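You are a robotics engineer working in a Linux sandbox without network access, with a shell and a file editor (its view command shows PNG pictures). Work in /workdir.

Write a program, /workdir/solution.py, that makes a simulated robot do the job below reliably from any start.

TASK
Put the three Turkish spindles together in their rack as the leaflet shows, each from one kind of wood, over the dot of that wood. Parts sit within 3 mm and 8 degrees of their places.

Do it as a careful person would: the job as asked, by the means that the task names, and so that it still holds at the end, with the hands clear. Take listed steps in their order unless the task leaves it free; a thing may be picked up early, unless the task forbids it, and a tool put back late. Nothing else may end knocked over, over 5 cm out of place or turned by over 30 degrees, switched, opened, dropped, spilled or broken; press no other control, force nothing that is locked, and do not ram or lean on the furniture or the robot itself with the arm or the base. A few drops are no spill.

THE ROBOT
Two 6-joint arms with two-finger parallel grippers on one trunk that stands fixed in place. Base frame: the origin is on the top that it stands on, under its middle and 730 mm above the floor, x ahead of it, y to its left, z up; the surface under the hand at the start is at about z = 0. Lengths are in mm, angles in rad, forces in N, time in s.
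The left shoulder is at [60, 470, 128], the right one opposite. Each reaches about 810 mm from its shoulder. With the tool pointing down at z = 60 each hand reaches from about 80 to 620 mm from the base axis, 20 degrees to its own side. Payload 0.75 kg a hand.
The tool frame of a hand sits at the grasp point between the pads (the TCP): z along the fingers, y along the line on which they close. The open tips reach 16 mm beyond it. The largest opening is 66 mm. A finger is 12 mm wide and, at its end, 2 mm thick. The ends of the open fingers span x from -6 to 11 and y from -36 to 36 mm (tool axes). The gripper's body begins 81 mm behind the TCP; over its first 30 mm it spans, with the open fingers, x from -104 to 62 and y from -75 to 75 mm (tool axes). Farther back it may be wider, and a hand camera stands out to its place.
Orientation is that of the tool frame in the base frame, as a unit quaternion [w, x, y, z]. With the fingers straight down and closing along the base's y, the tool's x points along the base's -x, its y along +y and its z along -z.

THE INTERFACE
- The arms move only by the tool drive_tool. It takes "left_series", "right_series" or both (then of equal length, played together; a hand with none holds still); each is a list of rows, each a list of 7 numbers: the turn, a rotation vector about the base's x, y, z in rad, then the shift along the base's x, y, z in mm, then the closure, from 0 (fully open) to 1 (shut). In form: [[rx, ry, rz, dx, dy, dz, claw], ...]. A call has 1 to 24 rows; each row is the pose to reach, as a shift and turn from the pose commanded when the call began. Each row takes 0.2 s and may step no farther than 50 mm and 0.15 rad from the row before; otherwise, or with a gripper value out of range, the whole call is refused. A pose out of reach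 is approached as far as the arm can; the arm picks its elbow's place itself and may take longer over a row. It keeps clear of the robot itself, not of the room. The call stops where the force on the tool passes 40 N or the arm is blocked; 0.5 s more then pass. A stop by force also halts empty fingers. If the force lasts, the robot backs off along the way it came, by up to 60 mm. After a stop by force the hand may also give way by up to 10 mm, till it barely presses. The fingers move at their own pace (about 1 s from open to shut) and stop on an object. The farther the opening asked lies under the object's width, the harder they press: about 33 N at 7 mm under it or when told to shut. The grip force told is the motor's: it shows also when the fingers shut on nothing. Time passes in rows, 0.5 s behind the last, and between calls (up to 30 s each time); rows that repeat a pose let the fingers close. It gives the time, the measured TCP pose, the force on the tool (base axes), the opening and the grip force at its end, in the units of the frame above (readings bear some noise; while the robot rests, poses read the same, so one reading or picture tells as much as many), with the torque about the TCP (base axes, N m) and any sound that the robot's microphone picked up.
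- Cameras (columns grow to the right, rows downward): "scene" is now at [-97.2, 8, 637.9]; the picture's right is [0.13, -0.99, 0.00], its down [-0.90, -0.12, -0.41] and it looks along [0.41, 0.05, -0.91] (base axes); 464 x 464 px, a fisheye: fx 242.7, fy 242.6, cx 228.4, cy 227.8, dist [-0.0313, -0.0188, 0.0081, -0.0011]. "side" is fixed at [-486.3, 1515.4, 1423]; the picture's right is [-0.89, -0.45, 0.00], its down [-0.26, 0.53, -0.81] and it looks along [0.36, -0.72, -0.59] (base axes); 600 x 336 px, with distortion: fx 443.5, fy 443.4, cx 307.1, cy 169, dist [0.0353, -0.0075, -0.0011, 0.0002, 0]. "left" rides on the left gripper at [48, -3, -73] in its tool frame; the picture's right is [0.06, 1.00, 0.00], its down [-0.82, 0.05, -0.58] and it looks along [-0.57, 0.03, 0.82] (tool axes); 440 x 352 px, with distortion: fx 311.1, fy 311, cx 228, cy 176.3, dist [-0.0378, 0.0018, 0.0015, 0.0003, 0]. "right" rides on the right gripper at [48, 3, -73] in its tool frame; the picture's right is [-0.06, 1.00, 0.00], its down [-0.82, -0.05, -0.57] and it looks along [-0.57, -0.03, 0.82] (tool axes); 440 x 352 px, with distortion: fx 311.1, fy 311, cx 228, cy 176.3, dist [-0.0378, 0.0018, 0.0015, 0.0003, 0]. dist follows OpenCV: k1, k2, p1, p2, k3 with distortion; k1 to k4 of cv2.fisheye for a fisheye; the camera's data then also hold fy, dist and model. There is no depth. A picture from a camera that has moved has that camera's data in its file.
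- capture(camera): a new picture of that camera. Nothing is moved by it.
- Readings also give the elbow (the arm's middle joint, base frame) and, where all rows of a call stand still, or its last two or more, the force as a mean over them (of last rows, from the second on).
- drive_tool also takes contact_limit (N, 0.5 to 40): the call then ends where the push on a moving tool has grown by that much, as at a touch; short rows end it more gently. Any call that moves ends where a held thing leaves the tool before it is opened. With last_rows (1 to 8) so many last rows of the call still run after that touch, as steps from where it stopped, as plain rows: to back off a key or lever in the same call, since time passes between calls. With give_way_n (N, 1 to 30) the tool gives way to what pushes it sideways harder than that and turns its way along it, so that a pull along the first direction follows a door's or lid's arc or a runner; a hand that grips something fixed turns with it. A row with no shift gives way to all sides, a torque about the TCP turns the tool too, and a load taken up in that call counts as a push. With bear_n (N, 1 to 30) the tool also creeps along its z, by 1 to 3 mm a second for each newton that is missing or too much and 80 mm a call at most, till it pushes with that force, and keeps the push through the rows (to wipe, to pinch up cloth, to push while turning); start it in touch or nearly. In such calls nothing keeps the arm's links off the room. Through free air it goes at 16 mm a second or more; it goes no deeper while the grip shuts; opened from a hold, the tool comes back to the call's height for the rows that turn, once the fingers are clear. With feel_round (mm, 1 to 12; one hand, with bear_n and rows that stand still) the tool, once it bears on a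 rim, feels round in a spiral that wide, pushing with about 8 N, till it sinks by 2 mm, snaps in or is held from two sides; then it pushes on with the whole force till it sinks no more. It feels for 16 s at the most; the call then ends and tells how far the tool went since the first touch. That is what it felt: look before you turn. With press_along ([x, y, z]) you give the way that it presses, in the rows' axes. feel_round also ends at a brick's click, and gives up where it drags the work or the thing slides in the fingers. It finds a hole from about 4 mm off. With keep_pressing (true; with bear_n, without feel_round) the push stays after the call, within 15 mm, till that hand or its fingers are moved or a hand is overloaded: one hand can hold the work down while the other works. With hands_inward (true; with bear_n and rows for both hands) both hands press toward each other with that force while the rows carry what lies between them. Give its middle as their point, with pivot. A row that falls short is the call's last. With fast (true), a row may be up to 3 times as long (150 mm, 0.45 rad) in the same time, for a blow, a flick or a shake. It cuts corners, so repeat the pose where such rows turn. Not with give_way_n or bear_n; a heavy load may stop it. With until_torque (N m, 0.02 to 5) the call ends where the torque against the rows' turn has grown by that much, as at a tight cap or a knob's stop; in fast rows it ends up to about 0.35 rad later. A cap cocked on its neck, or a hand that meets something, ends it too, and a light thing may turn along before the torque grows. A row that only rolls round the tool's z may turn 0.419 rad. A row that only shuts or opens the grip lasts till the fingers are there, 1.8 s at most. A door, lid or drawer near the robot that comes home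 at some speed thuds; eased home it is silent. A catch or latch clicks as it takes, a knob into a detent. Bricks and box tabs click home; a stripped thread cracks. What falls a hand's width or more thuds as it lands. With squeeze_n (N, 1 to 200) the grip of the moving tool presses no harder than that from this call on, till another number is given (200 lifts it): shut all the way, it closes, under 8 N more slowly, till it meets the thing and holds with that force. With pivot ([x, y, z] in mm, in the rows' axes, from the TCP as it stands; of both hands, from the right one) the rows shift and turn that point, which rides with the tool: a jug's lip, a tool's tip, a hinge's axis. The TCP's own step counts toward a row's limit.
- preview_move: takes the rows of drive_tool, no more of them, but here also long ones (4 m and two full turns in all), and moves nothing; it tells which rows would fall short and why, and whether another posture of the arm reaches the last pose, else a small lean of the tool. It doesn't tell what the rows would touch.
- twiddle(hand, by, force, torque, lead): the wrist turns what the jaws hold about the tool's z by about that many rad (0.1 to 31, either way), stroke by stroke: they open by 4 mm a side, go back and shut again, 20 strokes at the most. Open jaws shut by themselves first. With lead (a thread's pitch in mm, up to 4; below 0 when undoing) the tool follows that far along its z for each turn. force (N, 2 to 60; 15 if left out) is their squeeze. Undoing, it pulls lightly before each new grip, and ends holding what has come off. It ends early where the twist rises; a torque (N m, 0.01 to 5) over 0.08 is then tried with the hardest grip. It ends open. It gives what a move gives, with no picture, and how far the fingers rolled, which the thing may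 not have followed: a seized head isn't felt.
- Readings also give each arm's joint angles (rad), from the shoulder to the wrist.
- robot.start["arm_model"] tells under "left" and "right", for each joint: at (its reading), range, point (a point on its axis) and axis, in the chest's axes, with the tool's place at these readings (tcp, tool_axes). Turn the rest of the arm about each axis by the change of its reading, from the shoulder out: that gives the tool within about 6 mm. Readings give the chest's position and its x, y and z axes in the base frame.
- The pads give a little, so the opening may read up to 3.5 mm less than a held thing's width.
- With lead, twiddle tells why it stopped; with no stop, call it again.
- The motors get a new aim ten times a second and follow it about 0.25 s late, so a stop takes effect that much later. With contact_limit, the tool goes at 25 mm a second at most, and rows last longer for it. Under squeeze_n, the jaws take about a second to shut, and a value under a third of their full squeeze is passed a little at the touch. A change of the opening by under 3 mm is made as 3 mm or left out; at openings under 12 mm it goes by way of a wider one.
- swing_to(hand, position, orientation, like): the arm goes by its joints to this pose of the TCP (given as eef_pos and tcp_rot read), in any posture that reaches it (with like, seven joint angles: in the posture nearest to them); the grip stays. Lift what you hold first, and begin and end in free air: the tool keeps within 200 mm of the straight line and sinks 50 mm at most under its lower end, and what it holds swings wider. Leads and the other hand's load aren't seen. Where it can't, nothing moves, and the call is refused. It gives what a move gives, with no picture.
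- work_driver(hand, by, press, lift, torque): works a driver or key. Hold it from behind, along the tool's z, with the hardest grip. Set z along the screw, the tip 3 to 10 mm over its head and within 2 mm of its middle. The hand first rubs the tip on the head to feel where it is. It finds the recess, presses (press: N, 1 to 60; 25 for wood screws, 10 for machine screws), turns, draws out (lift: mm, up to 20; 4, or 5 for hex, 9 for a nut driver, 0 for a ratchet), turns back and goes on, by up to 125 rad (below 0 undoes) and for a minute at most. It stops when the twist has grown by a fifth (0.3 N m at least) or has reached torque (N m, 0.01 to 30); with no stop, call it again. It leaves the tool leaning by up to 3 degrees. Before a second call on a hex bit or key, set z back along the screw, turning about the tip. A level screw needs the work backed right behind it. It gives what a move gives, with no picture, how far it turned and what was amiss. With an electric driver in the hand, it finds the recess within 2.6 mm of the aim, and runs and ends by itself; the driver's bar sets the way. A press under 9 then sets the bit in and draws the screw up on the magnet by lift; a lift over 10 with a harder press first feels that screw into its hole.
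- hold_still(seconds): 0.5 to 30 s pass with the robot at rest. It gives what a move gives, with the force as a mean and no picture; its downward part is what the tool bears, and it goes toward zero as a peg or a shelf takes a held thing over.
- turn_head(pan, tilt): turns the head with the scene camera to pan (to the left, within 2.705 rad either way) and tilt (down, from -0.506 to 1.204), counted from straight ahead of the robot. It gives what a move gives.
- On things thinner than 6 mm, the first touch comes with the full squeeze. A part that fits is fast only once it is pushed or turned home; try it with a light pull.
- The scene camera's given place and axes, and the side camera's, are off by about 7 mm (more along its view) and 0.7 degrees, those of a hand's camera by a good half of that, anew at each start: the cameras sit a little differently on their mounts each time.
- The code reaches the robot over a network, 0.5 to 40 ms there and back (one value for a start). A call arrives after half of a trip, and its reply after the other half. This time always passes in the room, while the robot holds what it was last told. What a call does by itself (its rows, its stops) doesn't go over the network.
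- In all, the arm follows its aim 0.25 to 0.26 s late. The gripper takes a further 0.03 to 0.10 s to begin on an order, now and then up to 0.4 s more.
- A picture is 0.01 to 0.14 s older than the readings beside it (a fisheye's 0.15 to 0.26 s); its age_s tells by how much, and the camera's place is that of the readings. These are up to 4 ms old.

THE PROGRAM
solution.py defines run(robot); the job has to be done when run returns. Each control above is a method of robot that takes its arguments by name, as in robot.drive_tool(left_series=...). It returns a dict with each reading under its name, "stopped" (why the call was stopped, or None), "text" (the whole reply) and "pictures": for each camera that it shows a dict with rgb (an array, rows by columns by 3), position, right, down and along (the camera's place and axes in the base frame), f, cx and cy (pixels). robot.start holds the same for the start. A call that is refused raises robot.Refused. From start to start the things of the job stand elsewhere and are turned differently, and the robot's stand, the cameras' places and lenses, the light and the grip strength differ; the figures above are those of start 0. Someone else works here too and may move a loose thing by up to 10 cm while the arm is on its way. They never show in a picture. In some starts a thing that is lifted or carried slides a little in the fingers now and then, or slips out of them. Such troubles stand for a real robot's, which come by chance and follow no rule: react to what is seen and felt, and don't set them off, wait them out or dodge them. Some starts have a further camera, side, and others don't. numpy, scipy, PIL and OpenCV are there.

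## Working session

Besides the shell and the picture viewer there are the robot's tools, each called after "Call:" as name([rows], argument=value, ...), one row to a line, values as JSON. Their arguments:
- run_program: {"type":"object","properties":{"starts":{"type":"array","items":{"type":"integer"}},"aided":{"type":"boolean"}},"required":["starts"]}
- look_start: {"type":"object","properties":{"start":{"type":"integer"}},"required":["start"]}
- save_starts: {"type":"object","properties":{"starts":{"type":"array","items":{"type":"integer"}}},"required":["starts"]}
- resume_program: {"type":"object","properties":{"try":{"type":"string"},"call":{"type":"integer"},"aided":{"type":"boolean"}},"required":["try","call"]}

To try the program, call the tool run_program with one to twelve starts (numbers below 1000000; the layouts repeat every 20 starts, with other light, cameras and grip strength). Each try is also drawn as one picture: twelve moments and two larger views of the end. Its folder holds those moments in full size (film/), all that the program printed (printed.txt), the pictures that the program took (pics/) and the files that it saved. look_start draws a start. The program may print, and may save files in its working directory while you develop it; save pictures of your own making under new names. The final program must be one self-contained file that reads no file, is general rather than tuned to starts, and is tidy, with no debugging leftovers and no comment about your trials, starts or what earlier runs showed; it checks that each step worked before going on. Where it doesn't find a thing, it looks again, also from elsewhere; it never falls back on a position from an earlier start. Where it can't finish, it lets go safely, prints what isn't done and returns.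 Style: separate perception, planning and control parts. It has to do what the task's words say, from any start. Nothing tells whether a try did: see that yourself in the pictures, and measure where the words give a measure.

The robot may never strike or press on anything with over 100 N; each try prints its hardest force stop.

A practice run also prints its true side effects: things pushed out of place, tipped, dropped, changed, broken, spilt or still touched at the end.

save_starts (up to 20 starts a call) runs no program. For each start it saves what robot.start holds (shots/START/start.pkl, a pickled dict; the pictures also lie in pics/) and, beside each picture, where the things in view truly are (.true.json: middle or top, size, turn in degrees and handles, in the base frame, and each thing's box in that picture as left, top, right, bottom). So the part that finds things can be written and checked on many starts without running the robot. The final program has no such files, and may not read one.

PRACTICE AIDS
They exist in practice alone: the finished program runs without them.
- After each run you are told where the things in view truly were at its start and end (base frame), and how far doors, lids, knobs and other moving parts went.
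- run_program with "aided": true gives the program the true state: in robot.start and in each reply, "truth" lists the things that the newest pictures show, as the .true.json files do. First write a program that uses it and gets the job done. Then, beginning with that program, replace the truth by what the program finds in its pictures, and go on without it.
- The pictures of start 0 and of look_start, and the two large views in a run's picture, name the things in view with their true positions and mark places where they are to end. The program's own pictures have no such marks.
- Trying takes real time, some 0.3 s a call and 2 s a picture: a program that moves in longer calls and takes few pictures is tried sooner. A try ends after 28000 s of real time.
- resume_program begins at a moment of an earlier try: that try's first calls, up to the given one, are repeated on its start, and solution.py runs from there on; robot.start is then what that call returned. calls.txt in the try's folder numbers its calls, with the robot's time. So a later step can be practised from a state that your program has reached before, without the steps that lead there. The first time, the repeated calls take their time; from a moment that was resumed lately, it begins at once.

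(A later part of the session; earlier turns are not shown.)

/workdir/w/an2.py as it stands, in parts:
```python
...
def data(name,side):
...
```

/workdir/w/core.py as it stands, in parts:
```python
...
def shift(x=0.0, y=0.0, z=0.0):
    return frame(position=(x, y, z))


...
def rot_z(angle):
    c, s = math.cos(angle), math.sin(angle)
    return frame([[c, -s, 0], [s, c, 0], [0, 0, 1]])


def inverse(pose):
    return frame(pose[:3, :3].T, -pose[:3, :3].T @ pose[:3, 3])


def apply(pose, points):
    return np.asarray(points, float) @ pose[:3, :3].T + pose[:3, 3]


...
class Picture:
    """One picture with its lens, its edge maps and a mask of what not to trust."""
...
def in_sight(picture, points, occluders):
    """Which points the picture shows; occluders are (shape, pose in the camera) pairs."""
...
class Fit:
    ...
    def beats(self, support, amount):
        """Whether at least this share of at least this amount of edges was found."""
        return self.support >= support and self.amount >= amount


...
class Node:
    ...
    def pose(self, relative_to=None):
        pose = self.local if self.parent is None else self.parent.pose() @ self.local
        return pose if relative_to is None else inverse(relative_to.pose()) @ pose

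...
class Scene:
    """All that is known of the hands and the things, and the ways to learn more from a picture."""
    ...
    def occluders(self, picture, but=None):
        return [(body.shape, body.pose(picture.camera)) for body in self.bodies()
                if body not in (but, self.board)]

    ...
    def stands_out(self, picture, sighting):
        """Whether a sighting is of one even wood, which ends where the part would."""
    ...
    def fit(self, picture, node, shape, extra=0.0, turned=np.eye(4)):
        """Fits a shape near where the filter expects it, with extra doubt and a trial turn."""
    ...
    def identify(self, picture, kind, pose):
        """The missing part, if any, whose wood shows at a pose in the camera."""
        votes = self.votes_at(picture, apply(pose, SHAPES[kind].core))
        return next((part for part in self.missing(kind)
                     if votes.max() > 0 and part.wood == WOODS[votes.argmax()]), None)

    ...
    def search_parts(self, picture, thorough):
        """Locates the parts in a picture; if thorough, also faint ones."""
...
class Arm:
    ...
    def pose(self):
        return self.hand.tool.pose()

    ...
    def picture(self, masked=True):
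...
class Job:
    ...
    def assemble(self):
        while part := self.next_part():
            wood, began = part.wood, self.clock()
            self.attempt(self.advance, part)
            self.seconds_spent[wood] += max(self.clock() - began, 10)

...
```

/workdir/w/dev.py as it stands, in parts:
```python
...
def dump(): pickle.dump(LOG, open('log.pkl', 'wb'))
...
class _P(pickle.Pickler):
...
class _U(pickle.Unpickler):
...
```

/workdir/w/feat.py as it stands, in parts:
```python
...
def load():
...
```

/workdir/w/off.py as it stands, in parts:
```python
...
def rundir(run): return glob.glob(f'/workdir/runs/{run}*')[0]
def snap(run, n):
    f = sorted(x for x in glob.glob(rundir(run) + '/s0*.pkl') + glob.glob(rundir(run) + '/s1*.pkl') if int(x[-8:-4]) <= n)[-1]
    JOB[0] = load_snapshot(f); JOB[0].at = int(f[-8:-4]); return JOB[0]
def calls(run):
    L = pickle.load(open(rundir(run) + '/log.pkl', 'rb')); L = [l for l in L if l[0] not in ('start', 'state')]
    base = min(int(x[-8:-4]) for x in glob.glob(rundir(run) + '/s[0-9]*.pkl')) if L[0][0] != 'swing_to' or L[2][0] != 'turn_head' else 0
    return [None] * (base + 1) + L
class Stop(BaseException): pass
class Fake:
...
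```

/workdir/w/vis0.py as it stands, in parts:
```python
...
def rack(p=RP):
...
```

```bash
cd /workdir/w; rm -rf data/*; cp core.py core018.py; cat > harvest2.py <<'E'
"""stores the search pictures of runs with the scene as it was"""
from off import *
import io
_sp=Scene.search_parts
def sp(self,picture,thorough):
    job=JOB[0]; i=job.robot.i; data=job.robot.C[i][2]
    for c in job.robot.C[1:i+1]:
        for t in (c[2] or {}).get('truth') or []: TR[t['name']]=t
    b=io.BytesIO(); _P(b).dump(self)
    side=next(iter(data['pictures']))
    OUT.append(dict(run=RUN,call=i,side=side,scene=b.getvalue(),pic=data['pictures'][side],mask=np.packbits(picture.mask),truth=dict(TR)))
    if len(OUT)>=26: raise Stop()
    return _sp(self,picture,thorough)
Scene.search_parts=sp
def pk(*a): raise Stop()
Job.pick=pk
for RUN in sys.argv[1:]:
    OUT=[];TR={}
    C=calls(RUN); first=min(int(x[-8:-4]) for x in glob.glob(rundir(RUN)+'/s[0-9]*.pkl'))
    job=snap(RUN,first); job.robot=Fake(C,job.at,min(len(C),900))
    for a in job.arms.values(): a.robot=job.robot
    try: job.assemble()
    except Stop: pass
    print(RUN,job.robot.i,len(OUT),flush=True)
    pickle.dump(OUT,open(f'/workdir/w/data/{RUN}.pkl','wb'))
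E
(python harvest2.py 018_start13{0,1,2,3,4,5} > c1.txt 2>&1 & python harvest2.py 018_start13{6,7,8,9} 018_start14{0,1} > c2.txt 2>&1; wait); cat c1.txt c2.txt
```

```text
Traceback (most recent call last):
  File "/workdir/w/harvest2.py", line 22, in <module>
    try: job.assemble()
         ~~~~~~~~~~~~^^
  File "<string>", line 2155, in assemble
  File "<string>", line 2141, in attempt
  File "<string>", line 2135, in works
  File "<string>", line 2125, in advance
  File "<string>", line 1869, in search
  File "<string>", line 1869, in <genexpr>
  File "<string>", line 1885, in scan
  File "/workdir/w/harvest2.py", line 9, in sp
    b=io.BytesIO(); _P(b).dump(self)
                    ^^
NameError: name '_P' is not defined
Traceback (most recent call last):
  File "/workdir/w/harvest2.py", line 22, in <module>
    try: job.assemble()
         ~~~~~~~~~~~~^^
  File "<string>", line 2155, in assemble
  File "<string>", line 2141, in attempt
  File "<string>", line 2135, in works
  File "<string>", line 2125, in advance
  File "<string>", line 1869, in search
  File "<string>", line 1869, in <genexpr>
  File "<string>", line 1885, in scan
  File "/workdir/w/harvest2.py", line 9, in sp
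    b=io.BytesIO(); _P(b).dump(self)
                    ^^
NameError: name '_P' is not defined
```

```bash
cd /workdir/w; sed -i 's/^import io$/import io, off\n_P=off._P/' harvest2.py
(python harvest2.py 018_start13{0,1,2,3,4,5} > c1.txt 2>&1 & python harvest2.py 018_start13{6,7,8,9} 018_start14{0,1} > c2.txt 2>&1; wait); cat c1.txt c2.txt
```

```text
018_start130 100 26
018_start131 96 26
018_start132 106 26
Note: the walnut thin arm is not where it was.
018_start133 108 26
018_start134 98 26
018_start135 95 26
018_start136 70 12
018_start137 103 26
018_start138 96 26
018_start139 100 26
018_start140 70 12
018_start141 70 12
```

```bash
cd /workdir/w; cat > bench.py <<'E'
"""bench.py part nparts: finds arms in stored search pictures with all arms unknown; tells why true ones are missed"""
from off import *
import io, off, collections
k,K=int(sys.argv[1]),int(sys.argv[2]); N=int(sys.argv[3]) if len(sys.argv)>3 else 14
_search=Scene.search; FOUND=[]
def search(self,picture,kind,*a):
    r=_search(self,picture,kind,*a); FOUND.extend(r); return r
Scene.search=search
stat=collections.Counter(); t0=time.process_time(); npic=0
for f in sorted(glob.glob('data/018*.pkl'))[k::K]:
    for o in pickle.load(open(f,'rb'))[:N]:
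        sc=off._U(io.BytesIO(o['scene'])).load(); TR=o['truth']; npic+=1
        p=Picture(o['pic'],sc.hands[o['side']].camera); p.mask=np.unpackbits(o['mask'])[:p.mask.size].reshape(p.mask.shape)
        for part in sc.parts:
            if part.kind!='shaft': part.located=False; part.parent=None
        offs=apply(sc.rack.pose(),(0,0,58.5))-TR['spindle rack']['centre']; FOUND.clear(); cam=p.camera.pose()
        want=[]
        for part in sc.parts:
            t=TR.get(str(part))
            if t and part.kind!='shaft':
                P=shift(*(t['centre']+offs))@rot_z(math.radians(t['yaw']+90*(part.kind=='thin arm')))
                pts=apply(inverse(cam)@P,np.vstack([part.shape.core,[(48,0,0),(-48,0,0)]])+(0,0,5))
                if in_sight(p,pts,sc.occluders(p)).all() and np.linalg.norm(pts.mean(0))<420: want.append((part,P))
        sc.search_parts(p,True)
        for part in sc.parts:
            if part.located and part.kind!='shaft' and (str(part) not in TR or np.linalg.norm(part.pose()[:3,3]-offs-TR[str(part)]['centre'])>15):
                stat['phantom']+=1; print(o['run'],o['call'],'PHANTOM',part,part.pose()[:3,3].round(0))
        for part,P in want:
            near=[s for s in FOUND if s.kind==part.kind and np.linalg.norm((cam@s.fit.pose)[:3,3]-P[:3,3])<15]
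            if part.located and near: why='ok' if near[0].fit.support>0.68 else 'ok faint'
            elif not near: why='no sighting'
            else:
                s=near[0]; part.located=False
                why='weak' if not s.fit.beats(0.63,35) else 'colour' if sc.identify(p,s.kind,s.fit.pose) is not part else 'stands_out' if not sc.stands_out(p,s) else 'taken'
            stat[part.kind,why]+=1
            if not why.startswith('ok'): print(o['run'],o['call'],part,why,near and 'sup %.2f n %.0f'%(near[0].fit.support,near[0].fit.amount))
print(sorted(stat.items(),key=str),'cpu/pic %.1f'%((time.process_time()-t0)/npic))
E
(python bench.py 0 2 > c1.txt 2>&1 & python bench.py 1 2 > c2.txt 2>&1; wait); cat c1.txt c2.txt
```

```text
018_start130 50 padauk thick arm stands_out sup 0.77 n 100
018_start130 59 padauk thin arm stands_out sup 0.66 n 73
018_start130 59 maple thin arm weak sup 0.36 n 78
018_start130 63 maple thin arm weak sup 0.55 n 59
018_start132 42 padauk thick arm stands_out sup 0.66 n 90
018_start132 44 maple thick arm stands_out sup 0.78 n 90
018_start132 46 maple thick arm stands_out sup 0.84 n 83
018_start132 70 maple thick arm stands_out sup 0.82 n 81
018_start134 50 padauk thick arm stands_out sup 0.75 n 75
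018_start134 55 PHANTOM maple thin arm [280.   3.  47.]
018_start134 59 walnut thin arm no sighting []
018_start134 59 padauk thin arm stands_out sup 0.64 n 71
018_start134 63 walnut thin arm stands_out sup 0.68 n 68
018_start134 65 maple thin arm no sighting []
018_start134 68 padauk thick arm stands_out sup 0.78 n 83
018_start136 61 walnut thin arm stands_out sup 0.84 n 69
018_start136 61 maple thin arm no sighting []
018_start138 63 walnut thin arm weak sup 0.61 n 65
018_start138 63 padauk thin arm weak sup 0.55 n 59
018_start138 63 maple thin arm stands_out sup 0.69 n 64
018_start138 65 walnut thin arm no sighting []
018_start138 65 maple thin arm weak sup 0.63 n 48
018_start140 50 PHANTOM maple thin arm [198. 129.  14.]
018_start140 50 walnut thick arm stands_out sup 0.77 n 62
018_start140 59 maple thin arm weak sup 0.37 n 79
018_start140 65 walnut thin arm stands_out sup 0.68 n 56
[('phantom', 2), (('thick arm', 'ok'), 27), (('thick arm', 'stands_out'), 8), (('thin arm', 'no sighting'), 4), (('thin arm', 'ok faint'), 6), (('thin arm', 'ok'), 16), (('thin arm', 'stands_out'), 6), (('thin arm', 'weak'), 6)] cpu/pic 4.0
018_start131 46 PHANTOM maple thin arm [175. 372.  13.]
018_start131 48 maple thick arm stands_out sup 0.79 n 96
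018_start131 59 padauk thin arm stands_out sup 0.67 n 71
018_start131 59 maple thin arm no sighting []
018_start131 63 walnut thin arm stands_out sup 0.80 n 68
018_start131 68 maple thick arm weak sup 0.55 n 48
018_start133 45 padauk thick arm no sighting []
018_start133 49 padauk thick arm stands_out sup 0.78 n 71
018_start133 66 walnut thin arm stands_out sup 0.69 n 68
018_start133 66 maple thin arm stands_out sup 0.78 n 63
018_start133 68 walnut thin arm stands_out sup 0.68 n 56
018_start133 71 padauk thick arm stands_out sup 0.79 n 79
018_start135 53 maple thick arm colour sup 0.79 n 78
018_start135 59 walnut thin arm stands_out sup 0.85 n 63
018_start135 63 walnut thin arm stands_out sup 0.74 n 68
018_start135 63 padauk thin arm stands_out sup 0.82 n 58
018_start135 63 maple thin arm stands_out sup 0.80 n 63
018_start137 46 walnut thick arm stands_out sup 0.76 n 91
018_start137 48 PHANTOM maple thin arm [500. 331.  13.]
018_start137 59 walnut thin arm stands_out sup 0.84 n 61
018_start137 63 walnut thin arm stands_out sup 0.68 n 69
018_start137 70 padauk thick arm stands_out sup 0.76 n 77
018_start139 46 maple thick arm stands_out sup 0.83 n 66
018_start139 59 walnut thin arm stands_out sup 0.83 n 64
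018_start139 61 padauk thin arm stands_out sup 0.65 n 78
018_start139 63 walnut thin arm stands_out sup 0.70 n 67
018_start139 65 walnut thin arm stands_out sup 0.67 n 56
018_start141 48 walnut thick arm no sighting []
018_start141 48 maple thick arm no sighting []
018_start141 50 padauk thick arm stands_out sup 0.71 n 102
018_start141 61 padauk thin arm no sighting []
[('phantom', 2), (('thick arm', 'colour'), 1), (('thick arm', 'no sighting'), 3), (('thick arm', 'ok'), 28), (('thick arm', 'stands_out'), 7), (('thick arm', 'weak'), 1), (('thin arm', 'no sighting'), 2), (('thin arm', 'ok faint'), 7), (('thin arm', 'ok'), 16), (('thin arm', 'stands_out'), 15)] cpu/pic 4.0
```

```bash
cd /workdir/w; ls; wc -l src/*; cat build.sh
```

```text
a.png
an1.py
an10.py
an11.py
an12.py
an13.py
an14.py
an15.py
an16.py
an2.py
an3.py
an4.py
an5.py
an6.py
an7.py
an8.py
an9.py
b.png
ba.py
base.py
bench.py
build.sh
c.png
c1.txt
c2.txt
core.py
core016.py
core018.py
cover.py
data
dev.py
drops.py
ed.py
exp1.py
exp2.py
exp3.py
feat.py
final.py
fing.py
fing2.py
fing3.py
fit7.pkl
harvest.py
harvest2.py
m0.png
m1.png
m2.png
m3.png
m4.png
main.py
mont.py
off.py
pk.py
plantest.py
plot.py
replay.py
rerun.py
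rk.py
snap.py
src
src_bak1
src_bak2
src_bak3
src_bak4
src_bak5
summ.py
t1.py
t10.py
t11.py
t12.py
t13.py
t14.py
t2.py
t3.py
t4.py
t5.py
t6.py
t7.py
t8.py
t9.py
tab.py
tr.sh
vis0.py
zoom.py
   168 src/a_geometry.py
   257 src/b_shapes.py
   238 src/c_vision.py
   523 src/d_scene.py
   422 src/e_plan.py
   145 src/f_arm.py
   429 src/g_job.py
  2182 total
#!/bin/bash
# usage: build.sh [extra files]  -> solution.py
cd /workdir; cat w/src/*.py > w/core.py; cat w/core.py "$@" > solution.py; python -c "import ast;ast.parse(open('solution.py').read())"
```

```bash
cd /workdir/w; cat src/a_geometry.py src/b_shapes.py
```

```text
"""Assembles three Turkish spindles in their rack.

Lengths are in mm and angles in rad. A pose is a 4 x 4 matrix; a twist is a
rotation vector followed by a shift. The file has these parts: geometry, models,
perception, planning, control and the job itself.
"""
import itertools
import math
from collections import Counter
from dataclasses import dataclass, replace
from functools import cached_property

import cv2
import numpy as np
from scipy.spatial.transform import Rotation


class Trouble(Exception):
    """A step did not go as planned; the job looks again and retries."""


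# =============================================================================
# Geometry
# =============================================================================

def frame(rotation=None, position=None):
    pose = np.eye(4)
    if rotation is not None:
        pose[:3, :3] = rotation
    if position is not None:
        pose[:3, 3] = position
    return pose


def shift(x=0.0, y=0.0, z=0.0):
    return frame(position=(x, y, z))


def rot_x(angle):
    c, s = math.cos(angle), math.sin(angle)
    return frame([[1, 0, 0], [0, c, -s], [0, s, c]])


def rot_y(angle):
    c, s = math.cos(angle), math.sin(angle)
    return frame([[c, 0, s], [0, 1, 0], [-s, 0, c]])


def rot_z(angle):
    c, s = math.cos(angle), math.sin(angle)
    return frame([[c, -s, 0], [s, c, 0], [0, 0, 1]])


def inverse(pose):
    return frame(pose[:3, :3].T, -pose[:3, :3].T @ pose[:3, 3])


def apply(pose, points):
    return np.asarray(points, float) @ pose[:3, :3].T + pose[:3, 3]


def twist(vector):
    return frame(cv2.Rodrigues(np.array(vector[:3], float))[0], vector[3:])


def untwist(pose):
    return np.r_[Rotation.from_matrix(pose[:3, :3]).as_rotvec(), pose[:3, 3]]


def adjoint(pose):
    """Carries twists from the pose's own frame into its parent's."""
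    x, y, z = pose[:3, 3]
    out = np.zeros((6, 6))
    out[:3, :3] = out[3:, 3:] = pose[:3, :3]
    out[3:, :3] = np.array([[0, -z, y], [z, 0, -x], [-y, x, 0]]) @ pose[:3, :3]
    return out


def unit(vectors):
    return vectors / np.linalg.norm(vectors, axis=-1, keepdims=True)


def gap(a, b):
    """The distance and the angle between two poses."""
    difference = untwist(inverse(a) @ b)
    return np.linalg.norm(difference[3:]), np.linalg.norm(difference[:3])


def blend(a, b, share):
    return a @ twist(untwist(inverse(a) @ b) * share)


def heading(pose):
    return math.atan2(pose[1, 0], pose[0, 0])


def level(pose):
    """The pose with its tilt taken out."""
    return shift(*pose[:3, 3]) @ rot_z(heading(pose))


# =============================================================================
# Models: the arm
# =============================================================================

MIRROR = {'left': -1, 'right': 1}
UPPER_ARM, ELBOW_BEND, FOREARM, HAND = 305.94, 0.1974, 300.0, 199.7
JOINT_LOW = np.array([-3.054, -1.815, 0.035, -3.054, -1.832, -3.054])
JOINT_HIGH = np.array([3.054, 1.221, 3.106, 3.054, 2.199, 3.054])
FULL_OPENING = 66.0
TOOL_DOWN = rot_y(math.pi)
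FINGERTIP = np.array([3.5, 0.0, 16.0])


def shoulder(side):
    return np.array([60.0, -470.0 * MIRROR[side], 128.0])


def link_poses(side, q):
    """The frames behind each of the six joints; the last one is the tool's."""
    sign = MIRROR[side]
    waist = shift(*shoulder(side)) @ rot_z(sign * q[0])
    upper = waist @ rot_y(q[1] + ELBOW_BEND)
    elbow = upper @ shift(z=UPPER_ARM) @ rot_y(q[2] - ELBOW_BEND)
    wrist = elbow @ shift(z=FOREARM) @ rot_z(sign * q[3])
    hand = wrist @ rot_y(q[4])
    return waist, upper, elbow, wrist, hand, hand @ rot_z(sign * q[5]) @ shift(z=HAND)


def tool_pose(side, q):
    return link_poses(side, q)[-1]


def tool_jacobian(side, q):
    """The tool's twist, in its own frame, for a turn of each joint."""
    links = link_poses(side, q)
    back, sign = inverse(links[-1]), MIRROR[side]
    axes = ((2, sign), (1, 1), (1, 1), (2, sign), (1, 1), (2, sign))
    return np.array([adjoint(back @ link)[:, axis] * way
                     for link, (axis, way) in zip(links, axes)]).T


def joint_solutions(side, pose):
    """The elbow-up postures for a tool pose: none, or one for each wrist flip."""
    sign = MIRROR[side]
    wrist = pose[:3, 3] - pose[:3, 2] * HAND - shoulder(side)
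    span = np.linalg.norm(wrist)
    if not 60 < span < UPPER_ARM + FOREARM - 0.5:
        return []
    waist = math.atan2(wrist[1], wrist[0])
    bend = math.acos((span ** 2 - UPPER_ARM ** 2 - FOREARM ** 2) / (2 * UPPER_ARM * FOREARM))
    lean = (math.atan2(math.hypot(wrist[0], wrist[1]), wrist[2])
            - math.acos((UPPER_ARM ** 2 + span ** 2 - FOREARM ** 2) / (2 * UPPER_ARM * span)))
    m = (rot_z(waist) @ rot_y(lean + bend)).T @ pose
    return [np.array([sign * waist, lean - ELBOW_BEND, bend + ELBOW_BEND,
                      sign * math.atan2(flip * m[1, 2], flip * m[0, 2]),
                      flip * math.acos(min(1.0, max(-1.0, m[2, 2]))),
                      sign * math.atan2(flip * m[2, 1], -flip * m[2, 0])]) for flip in (1, -1)]


def camera_mount(side):
    """The drawing's place of a hand camera in its tool frame."""
    sign = MIRROR[side]
    along = unit(np.array([-0.574, -0.034 * sign, 0.818]))
    right = np.array([-0.059 * sign, 0.998, 0.0])
    right = unit(right - along * (right @ along))
    return frame(np.c_[right, np.cross(along, right), along], (47.5, 2.5 * sign, -72.5))


# =============================================================================
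# Models: the things
# =============================================================================

class Shape:
    """Convex solids, with samples of the edges that a picture shows of them.

    An edge sample holds a point, the edge's direction, the normals of the two
    faces beside it and the length of edge that it stands for.
    """

    def __init__(self):
        self.solids = []
        self.corners = np.zeros((0, 3))
        self.samples = np.zeros((0, 13))
        self.profile = np.zeros((0, 4))
        self.core = np.zeros((0, 3))
        self.radius = 0.0

    def line(self, start, end, normal_a, normal_b, step):
        start, end = np.array(start, float), np.array(end, float)
        length = np.linalg.norm(end - start)
        count = max(1, round(length / step))
        points = start + (np.arange(count)[:, None] + 0.5) / count * (end - start)
        rest = np.r_[(end - start) / length, normal_a, normal_b, length / count]
        self.samples = np.vstack([self.samples, np.c_[points, np.tile(rest, (count, 1))]])

    def outline(self, corners, normal, step):
        for i, corner in enumerate(corners):
            self.line(corner, corners[i - 1], normal, normal, step)

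    def ring(self, centre, radius, facing, count=16):
        angles = np.arange(count) * 2 * np.pi / count
        out = np.c_[np.cos(angles), np.sin(angles), np.zeros(count)]
        rest = np.tile([0, 0, facing, 0, 0, facing, 4 * np.pi * radius / count], (count, 1))
        self.samples = np.vstack(
            [self.samples, np.c_[np.array(centre) + radius * out, np.cross([0, 0, 1], out), rest]])

    def loft(self, sections, step=None):
        """Adds the convex solid through these polygons and, with a step, its creases."""
        sections = np.array(sections, float)
        following = np.roll(sections, -1, 1)
        centre = sections.mean((0, 1))

        def outward(normals, points):
            return unit(normals) * np.sign(((points - centre) * normals).sum(-1, keepdims=True))

        sides = outward(np.cross(following[1:] - sections[:-1], sections[1:] - following[:-1]),
                        sections[:-1])
        caps = outward(np.cross(sections, following).sum(1)[[0, -1]], sections[[0, -1], 0])
        normals = np.vstack([sides.reshape(-1, 3), caps])
        points = np.vstack([sections[:-1].reshape(-1, 3), sections[[0, -1], 0]])
        self.solids.append((normals, (normals * points).sum(1)))
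        self.corners = np.vstack([self.corners, sections.reshape(-1, 3)])
        self.radius = max(self.radius, np.linalg.norm(sections, axis=2).max())
        if step is None:
            return
        rows, count = sections.shape[:2]
        bands = [np.tile(caps[0], (count, 1)), *sides, np.tile(caps[1], (count, 1))]
        for i, j in itertools.product(range(rows), range(count)):
            if bands[i][j] @ bands[i + 1][j] < 0.9:
                self.line(sections[i, j], following[i, j], bands[i][j], bands[i + 1][j], step)
            if i < rows - 1 and sides[i, j] @ sides[i, j - 1] < 0.95:
                self.line(sections[i, j], sections[i + 1, j], sides[i, j], sides[i, j - 1], step)

    def box(self, x, y, z, step=None):
        self.loft([[(x[0], y[0], h), (x[1], y[0], h), (x[1], y[1], h), (x[0], y[1], h)]
                   for h in z], step)

    def lathe(self, points):
        """Adds a convex solid turned about z, from its (z, radius) points."""
        angles = np.arange(12) * np.pi / 6
        self.loft([np.c_[r * np.cos(angles), r * np.sin(angles), np.full(12, z)]
                   for z, r in points])
        for (z0, r0), (z1, r1) in zip(points, points[1:]):
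            count = round((z1 - z0) / 2)
            shares = (np.arange(count) + 0.5) / count
            rest = np.tile([(r1 - r0) / (z1 - z0), (z1 - z0) / count], (count, 1))
            self.profile = np.vstack(
                [self.profile, np.c_[z0 + shares * (z1 - z0), r0 + shares * (r1 - r0), rest]])

    def edges(self, eye):
        """The edge samples that face an eye, with the outline of turned solids."""
        rays = unit(eye - self.samples[:, :3])
        facing = np.maximum((rays * self.samples[:, 6:9]).sum(1),
                            (rays * self.samples[:, 9:12]).sum(1))
        found = [self.samples[facing > 0.04]]
        if len(self.profile):
            z, radius, slope, length = self.profile.T
            cosine = (radius + slope * (eye[2] - z)) / max(math.hypot(eye[0], eye[1]), 1e-6)
            for sign in (1, -1):
                angle = math.atan2(eye[1], eye[0]) + sign * np.arccos(cosine.clip(-1, 1))
                out = np.c_[np.cos(angle), np.sin(angle), np.zeros(len(z))]
                along = unit(np.c_[out[:, :2] * slope[:, None], np.ones(len(z))])
                rows = np.c_[out[:, :2] * radius[:, None], z, along, out, out, length]
                found.append(rows[abs(cosine) < 0.95])
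        return np.vstack(found)

    @cached_property
    def planes(self):
        """The normals and offsets of all faces, in one row for each solid."""
        most = max(len(offsets) for _, offsets in self.solids)
        return (np.array([np.resize(normals, (most, 3)) for normals, _ in self.solids]),
                np.array([np.resize(offsets, most) for _, offsets in self.solids]))

    def hides(self, eye, points):
        """Which points the solids hide from an eye."""
        normals, offsets = self.planes
        rate = normals @ (points - eye).T
        room = (offsets - 0.25 - normals @ eye)[..., None]
        crossing = room / np.where(abs(rate) < 1e-9, 1e-9, rate)
        entering = rate <= -1e-9
        return (np.where(entering, crossing, 0).max(1).clip(0, None)
                < np.where(entering, 1, crossing).min(1).clip(None, 1)).any(0)

    def distance(self, points):
        """A lower bound of each point's distance from the solids."""
        normals, offsets = self.planes
        return (normals @ points.T - offsets[..., None]).max(1).min(0)


SQUARE = ((1, 1), (1, -1), (-1, -1), (-1, 1))
BOARD_HALF, BOARD_TOP = np.array([165.0, 440.0]), 9.0
FOOT_HALF, FOOT_TOP = np.array([50.0, 180.0]), 24.3
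PLATE_TOP = 106.0
CRADLES = (112.0, 0.0, -112.0)
DOT_X = -34.0
THICK_HALF = (48.0, 11.0, 10.0)
THIN_HALF = (48.0, 8.0, 4.0)
SHAFT_TIP, SHAFT_SEAT, SHANK_RADIUS = -63.0, 29.0, 3.25
KNOB_MIDDLE, KNOB_RADIUS = 40.0, 7.5


def rack_shape():
    """The rack about the middle of its foot, long in y, with the dots toward -x."""
    shape = Shape()
    shape.box(*np.c_[-FOOT_HALF, FOOT_HALF], (8, FOOT_TOP), 6)
    shape.box((-20, 20), (-180, 180), (90, PLATE_TOP), 4)
    for k in (1, -1):
        shape.box((-20, 20), (k * 162.3, k * 178), (FOOT_TOP, 90), 5)
    side_guide = ((11.4, 0), (17.4, 0), (17.4, 11), (11.4, 8.8))
    end_guide = ((48.55, 0), (53.5, 0), (53.5, 8), (48.55, 5.7))
    for y in CRADLES:
        shape.ring((0, y, PLATE_TOP), 4, 1)
        shape.ring((DOT_X, y, FOOT_TOP), 11, 1, 24)
        for k in (1, -1):
            for j in (1, -1):
                shape.loft([[(k * a, y + j * b, PLATE_TOP + h) for a, h in side_guide]
                            for b in (24, 36)], 3)
            shape.loft([[(b, y + k * a, PLATE_TOP + h) for a, h in end_guide] for b in (-8, 8)], 3)
    return shape


def bar_core():
    return np.array([(k * x, 0, 0) for k in (1, -1) for x in range(20, 40, 3)], float)


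def thick_shape():
    """The thick arm: long in x, its slot along y and its hole along z."""
    length, width, height = THICK_HALF
    shape = Shape()
    plan = [(length, 5.8), (37.6, width), (-37.6, width), (-length, 5.8)]
    plan += [(-x, -y) for x, y in plan]
    shape.loft([[(x, y, z) for x, y in plan] for z in (-height, height)], 2)
    for k in (1, -1):
        shape.ring((0, 0, k * height), 3.65, k)
        shape.outline([(a * 8.45, k * width, b * 4.35) for a, b in SQUARE], (0, k, 0), 2)
    shape.core = bar_core()
    return shape


def thin_shape():
    """The thin arm: long in x, its hole along z."""
    length, width, height = THIN_HALF
    shape = Shape()
    stations = ((-length, 4, 2.1), (-34, width, height), (34, width, height), (length, 4, 2.1))
    shape.loft([[(x, w, h), (x, -w, h), (x, -w, -h), (x, w, -h)] for x, w, h in stations], 2)
    for k in (1, -1):
        shape.ring((0, 0, k * height), 3.8, k)
    shape.core = bar_core()
    return shape


def shaft_shape():
    """The shaft: along z, with the knob on top."""
    shape = Shape()
    shape.lathe([(SHAFT_TIP, 1), (-53, SHANK_RADIUS), (27, SHANK_RADIUS)])
    shape.lathe([(27, 5.2), (32, KNOB_RADIUS), (48.2, KNOB_RADIUS), (57.6, 3.65)])
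    shape.lathe([(57.6, 3.65), (63, 2.8)])
    shape.core = np.array([(0, 0, z) for z in range(-10, 54, 4)], float)
    return shape


def block_shape():
    """The block that a shaft stands in, about the middle of its foot."""
    shape = Shape()
    shape.box((-14, 14), (-14, 14), (0, 45), 3)
    return shape


def board_shape():
    shape = Shape()
    shape.box(*np.c_[-BOARD_HALF, BOARD_HALF], (0, BOARD_TOP))
    shape.outline([(*BOARD_HALF * corner, BOARD_TOP) for corner in SQUARE], (0, 0, 1), 10)
    return shape


def stand_shape():
    """The leaflet on its stand, about the point on the table under its lower edge."""
    shape = Shape()
    sheet = [(0, 210, 82), (0, -210, 82), (130, -210, 346), (130, 210, 346)]
    shape.outline(sheet, unit(np.array([-264.0, 0, 130])), 10)
    shape.loft([[(x, y, z) for x, z in ((0, 81), (130, 345), (195, 81))] for y in (-210, 210)])
    shape.box((-12, 205), (-225, 225), (66, 80), 12)
    for k in (1, -1):
        shape.box((-7, 200), (k * 204, k * 222), (0, 66), 12)
    return shape


def trunk_shape():
    """The head's mast, and the feet of both arms with the room that the robot keeps round them."""
    shape = Shape()
    shape.box((-48, 48), (-48, 48), (0, 15))
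    shape.box((-100, 28), (-28, 28), (0, 650))
    for k in (1, -1):
        shape.box((-45, 160), (k * 372, k * 568), (0, 22))
        shape.box((5, 115), (k * 415, k * 525), (0, 165))
        shape.box((-20, 140), (k * 390, k * 550), (90, 190))
    return shape


def finger_shape(opening):
    """The edges of both fingers that their hand's camera sees."""
    shape = Shape()
    for k in (1, -1):
        front, outer, back, heel, base = (
            (x, k * (y + opening / 2), z) for x, y, z in
            ((8.4, 0, 16), (8.4, 2.1, 16), (-1.45, -0.05, 16),
             (-24.15, 6.25, -45), (20.3, 28.7, -45)))
        for start, end in ((front, back), (back, heel), (outer, base)):
            shape.line(start, end, (0.5, 0, -0.8), (1, 0, 0), 1.5)
    return shape


def finger_silhouettes(opening):
    """For each finger, a polygon that covers it in its hand's pictures."""
    corners = np.array([(-31.6, 8.3, -65), (-1.45, 0, 16), (8.4, 0, 16), (8.4, 2.1, 16),
                        (17.3, 22, -29.5), (17.3, 90, -29.5), (-31.6, 140, -65)])
    polygon = np.vstack([np.linspace(a, b, 10) for a, b in zip(corners, np.roll(corners, -1, 0))])
    return [(polygon + (0, opening / 2, 0)) * (1, k, 1) for k in (1, -1)]


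SHAPES = {'rack': rack_shape(), 'board': board_shape(), 'stand': stand_shape(),
          'trunk': trunk_shape(), 'block': block_shape(), 'thick arm': thick_shape(),
          'thin arm': thin_shape(), 'shaft': shaft_shape()}
```

```bash
cd /workdir/w; cat src/c_vision.py
```

```text
# =============================================================================
# Perception: fitting a shape to the edges in one picture
# =============================================================================

EDGE_DIRECTIONS = 12
CELL = 60


class Picture:
    """One picture with its lens, its edge maps and a mask of what not to trust."""

    def __init__(self, data, camera):
        self.camera = camera
        self.rgb = data['rgb']
        self.height, self.width = self.rgb.shape[:2]
        self.focal = np.array([data['f'], data.get('fy', data['f'])])
        self.centre = np.array([data['cx'], data['cy']])
        self.distortion = np.array(data['dist'], float)
        self.fisheye = data.get('model') == 'fisheye'
        opponent = np.float32([[0.35, 0.9, 0.3], [0.45, -0.9, 0.3], [0.2, 0, -0.6]])
        self.colours = cv2.GaussianBlur(self.rgb.astype(np.float32) @ opponent, (0, 0), 0.7)
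        self.brightness = cv2.GaussianBlur(self.colours[..., 0], (0, 0), 3) + 25
        self.mask = np.zeros((self.height, self.width), np.uint8)
        self._distances = None

    def project(self, points):
        """The pixels of points given in the camera's frame."""
        xy = points[..., :2] / np.maximum(points[..., 2:], 1e-3)
        r2, k = (xy * xy).sum(-1, keepdims=True), self.distortion
        if self.fisheye:
            radius = np.sqrt(r2) + 1e-9
            angle = np.arctan(radius)
            a2 = angle * angle
            xy = xy * angle * (1 + a2 * (k[0] + a2 * (k[1] + a2 * (k[2] + a2 * k[3])))) / radius
        else:
            r2, tangential = np.minimum(r2, 2), k[[3, 2]]
            xy = (xy * (1 + r2 * (k[0] + r2 * (k[1] + r2 * k[4])))
                  + 2 * xy * (xy @ tangential)[..., None] + r2 * tangential)
        return xy * self.focal + self.centre

    def shows(self, points):
        """Which points of the camera's frame fall on the unmasked picture."""
        pixels = self.project(points)
        inside = ((points[:, 2] > 15) & (pixels > 3).all(1)
                  & (pixels < (self.width - 4, self.height - 4)).all(1))
        column, row = np.where(inside[:, None], pixels, 0).round().astype(int).T
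        return inside & (self.mask[row, column] == 0)

    def mask_out(self, polygons):
        self.mask[:] = 0
        for polygon in polygons:
            cv2.fillPoly(self.mask, [np.int32(self.project(polygon).round())], 1)
        self.mask = cv2.dilate(self.mask, cv2.getStructuringElement(cv2.MORPH_ELLIPSE, (7, 7)))
        self._distances = None

    def tones_at(self, points):
        """The redness, yellowness and brightness, as logarithms, at points of the camera's frame."""
        column, row = self.project(points).round().astype(int).T
        red, green, blue = np.log(self.rgb[row, column] + 4.0).T
        return np.c_[red - green, green - blue, (red + green) / 2]

    def edges_near(self, pixels, normals, reach):
        """The offsets and strengths of the edges along each pixel's normal."""
        def probe(image, offsets, aside=0.0, mode=cv2.INTER_LINEAR):
            tangents = np.c_[-normals[:, 1], normals[:, 0]]
            places = (pixels + aside * tangents)[:, None] + offsets[..., None] * normals[:, None]
            return cv2.remap(image, places.astype(np.float32), None, mode,
                             borderMode=cv2.BORDER_REPLICATE)

        steps = np.arange(-reach - 1.5, reach + 1.6, 0.5)
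        profile = sum(probe(self.colours, steps, aside) for aside in (-1.3, 0, 1.3)) / 3
        slope = np.linalg.norm(profile[:, 4:] - profile[:, :-4], axis=2) / 2
        slope = slope / probe(self.brightness, np.zeros(1))
        before, here, after = slope[:, :-2], slope[:, 1:-1], slope[:, 2:]
        peak = (here > before) & (here >= after) & (here > 0.012)
        curvature = np.minimum(before - 2 * here + after, -1e-6)
        offsets = steps[3:-3] + 0.25 * (before - after) / curvature * peak
        peak &= probe(self.mask, offsets, mode=cv2.INTER_NEAREST) == 0
        return offsets, np.where(peak, here ** 2 / (here ** 2 + 0.035 ** 2), 0)

    def edge_distances(self):
        """For each edge direction, every pixel's distance from such an edge."""
        if self._distances is None:
            smooth = cv2.GaussianBlur(self.colours, (0, 0), 0.8)
            gx, gy = (cv2.Sobel(smooth, cv2.CV_32F, i, 1 - i) / 8 for i in (1, 0))
            xx, yy, xy = (gx * gx).sum(2), (gy * gy).sum(2), (gx * gy).sum(2)
            angle = 0.5 * np.arctan2(2 * xy, xx - yy)
            strength = 1000 * np.sqrt(xx + yy) / self.brightness
            edges = cv2.Canny(np.int16(strength * np.cos(angle)),
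                              np.int16(strength * np.sin(angle)), 18, 35, L2gradient=True)
            edges = (edges > 0) & (self.mask == 0)
            aligned = (edges & (abs(np.cos(angle - k * np.pi / EDGE_DIRECTIONS)) > 0.965)
                       for k in range(EDGE_DIRECTIONS))
            self._distances = np.stack(
                [cv2.distanceTransform(np.uint8(~a), cv2.DIST_L2, 3) for a in aligned]).clip(0, 40)
        return self._distances


def in_sight(picture, points, occluders):
    """Which points the picture shows; occluders are (shape, pose in the camera) pairs."""
    seen = picture.shows(points)
    rays = unit(points)
    for shape, pose in occluders:
        near = seen & (pose[:3, 3] @ pose[:3, 3] - (rays @ pose[:3, 3]) ** 2 < shape.radius ** 2)
        if near.any():
            back = inverse(pose)
            seen[near] = ~shape.hides(back[:3, 3], apply(back, points[near]))
    return seen


class Outline:
    """The edge samples that a picture should show of a shape at a pose in the camera."""

    def __init__(self, picture, shape, pose, occluders):
        self.picture = picture
        edges = shape.edges(inverse(pose)[:3, 3])
        edges = edges[in_sight(picture, apply(pose, edges[:, :3]), [*occluders, (shape, pose)])]
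        points = apply(pose, edges[:, :3])
        self.pixels = picture.project(points)
        flow = np.stack([(picture.project(points + 0.1 * pose[:3, k]) - self.pixels) * 10
                         for k in range(3)], 2)
        tangents = np.einsum('nij,nj->ni', flow, edges[:, 3:6])
        scale = np.linalg.norm(tangents, axis=1) + 1e-9
        self.normals = np.c_[-tangents[:, 1], tangents[:, 0]] / scale[:, None]
        self.weights = np.minimum(scale * edges[:, 12] / 5, 1)
        self.jacobian = np.concatenate([np.cross(edges[:, None, :3], flow), flow], 2)

    def agreement(self, twists, blur, count):
        """For each small twist of the shape, the share of its edges that meet picture edges."""
        total = np.cumsum(self.weights)
        some = np.searchsorted(total, (np.arange(count) + 0.5) / count * total[-1])
        angles = np.arctan2(self.normals[some, 1], self.normals[some, 0])
        directions = np.round(angles / np.pi * EDGE_DIRECTIONS).astype(int) % EDGE_DIRECTIONS
        moves = (twists @ self.jacobian[some].reshape(-1, 6).T).reshape(len(twists), -1, 2)
        column, row = np.moveaxis((self.pixels[some] + moves + 0.5).astype(int), 2, 0)
        picture = self.picture
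        c, r = column.clip(0, picture.width - 1), row.clip(0, picture.height - 1)
        match = np.exp(-0.5 * (picture.edge_distances()[directions, r, c] / blur) ** 2)
        match[(c != column) | (r != row) | (picture.mask[r, c] > 0)] = 0.2
        return match.mean(1)


@dataclass
class Fit:
    """A shape's best pose in a camera, reached from a guess by the twist spread @ step."""
    pose: np.ndarray
    spread: np.ndarray
    step: np.ndarray
    information: np.ndarray
    score: float
    support: float
    amount: float

    @property
    def evidence(self):
        """The score, less the price of the freedom that it was reached with."""
        return self.score - 0.5 * np.linalg.slogdet(np.eye(6) + self.information)[1]

    def beats(self, support, amount):
        """Whether at least this share of at least this amount of edges was found."""
        return self.support >= support and self.amount >= amount


def refine(picture, shape, guess, spread, occluders, step, blurs):
    """Pulls the outline onto the nearest edges, with a unit normal prior on step."""
    for blur in blurs:
        outline = Outline(picture, shape, guess @ twist(spread @ step), occluders)
        if len(outline.pixels) < 4:
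            return None
        offsets, strengths = picture.edges_near(outline.pixels, outline.normals,
                                                math.ceil(2.5 * blur + 1))
        slopes = np.einsum('ni,nij->nj', outline.normals, outline.jacobian) @ spread
        change = np.zeros(6)
        for _ in range(4):
            pull = strengths * np.exp(-0.5 * ((offsets - (slopes @ change)[:, None]) / blur) ** 2)
            total = pull.sum(1)
            weights = outline.weights * total / (total + 0.15)
            targets = (pull * offsets).sum(1) / (total + 1e-9)
            information = slopes.T @ (slopes * weights[:, None]) / blur ** 2
            change = np.linalg.solve(np.eye(6) + information,
                                     slopes.T @ (weights * targets) / blur ** 2 - step)
        step = step + change
    amount = outline.weights.sum()
    score = outline.weights @ (np.log1p(total / 0.15) - 0.6) - 0.5 * step @ step
    return Fit(guess @ twist(spread @ step), spread, step, information, score,
               weights.sum() / amount, amount)


def match(picture, shape, guess, spread, occluders, trials=3000):
    """The best fit among the poses guess @ twist(spread @ step), or None if out of sight."""
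    outline = Outline(picture, shape, guess, occluders)
    if len(outline.pixels) < 4:
        return None
    flow = (outline.jacobian @ spread).reshape(-1, 6)
    variances, axes = np.linalg.eigh(flow.T @ flow / len(outline.pixels))
    pixels_per_step = np.sqrt(np.maximum(variances, 1e-9))
    starts = [np.zeros(6)]
    if pixels_per_step.max() > 1.5:
        random = np.random.default_rng(0)
        steps = random.normal(size=(trials, 6)) * 1.1
        for blur, keep in ((5, 50), (3.5, 25), (2.5, 10), (2, 3)):
            scores = (outline.weights.sum() * outline.agreement(steps @ spread.T, blur, 120)
                      - 0.5 * (steps ** 2).sum(1))
            places, best = steps @ axes * pixels_per_step, []
            for _ in range(keep):
                best.append(scores.argmax())
                scores[np.linalg.norm(places - places[best[-1]], axis=1) < 1.2 * blur] = -np.inf
            best = steps[best]
            around = np.repeat(best, trials // 3 // keep, 0)
            scatter = random.normal(size=around.shape) * np.minimum(0.7 * blur / pixels_per_step, 0.5)
            steps = np.vstack([best, around + scatter @ axes.T])
        starts += list(best)
    fits = [refine(picture, shape, guess, spread, occluders, start, (2.5, 1.7, 1.2))
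            for start in starts]
    best = max(filter(None, fits), key=lambda fit: fit.score, default=None)
    return best and refine(picture, shape, guess, spread, occluders, best.step, (1.2, 0.9, 0.7, 0.7))


def sweep(picture, shape, guesses, occluders, keep):
    """Slides the shape level about each guess, a pose in the world; returns the best poses."""
    along = np.linspace(-CELL / 2, CELL / 2, 17)
    slides = np.array([(x, y, 0) for x in along for y in along])
    to_camera, found = inverse(picture.camera.pose()), []
    for guess in guesses:
        outline = Outline(picture, shape, to_camera @ guess, occluders)
        amount = outline.weights.sum()
        if amount < 12:
            continue
        twists = np.c_[np.zeros_like(slides), slides @ guess[:3, :3]]
        scores = outline.agreement(twists, 2.5, 48) * amount / (amount + 12)
        found.append((scores.max(), shift(*slides[scores.argmax()]) @ guess))
    best = []
    for _, pose in sorted(found, key=lambda item: -item[0]):
        if len(best) < keep and all(gap(pose, other)[0] > 20 for other in best):
            best.append(pose)
    return best
```

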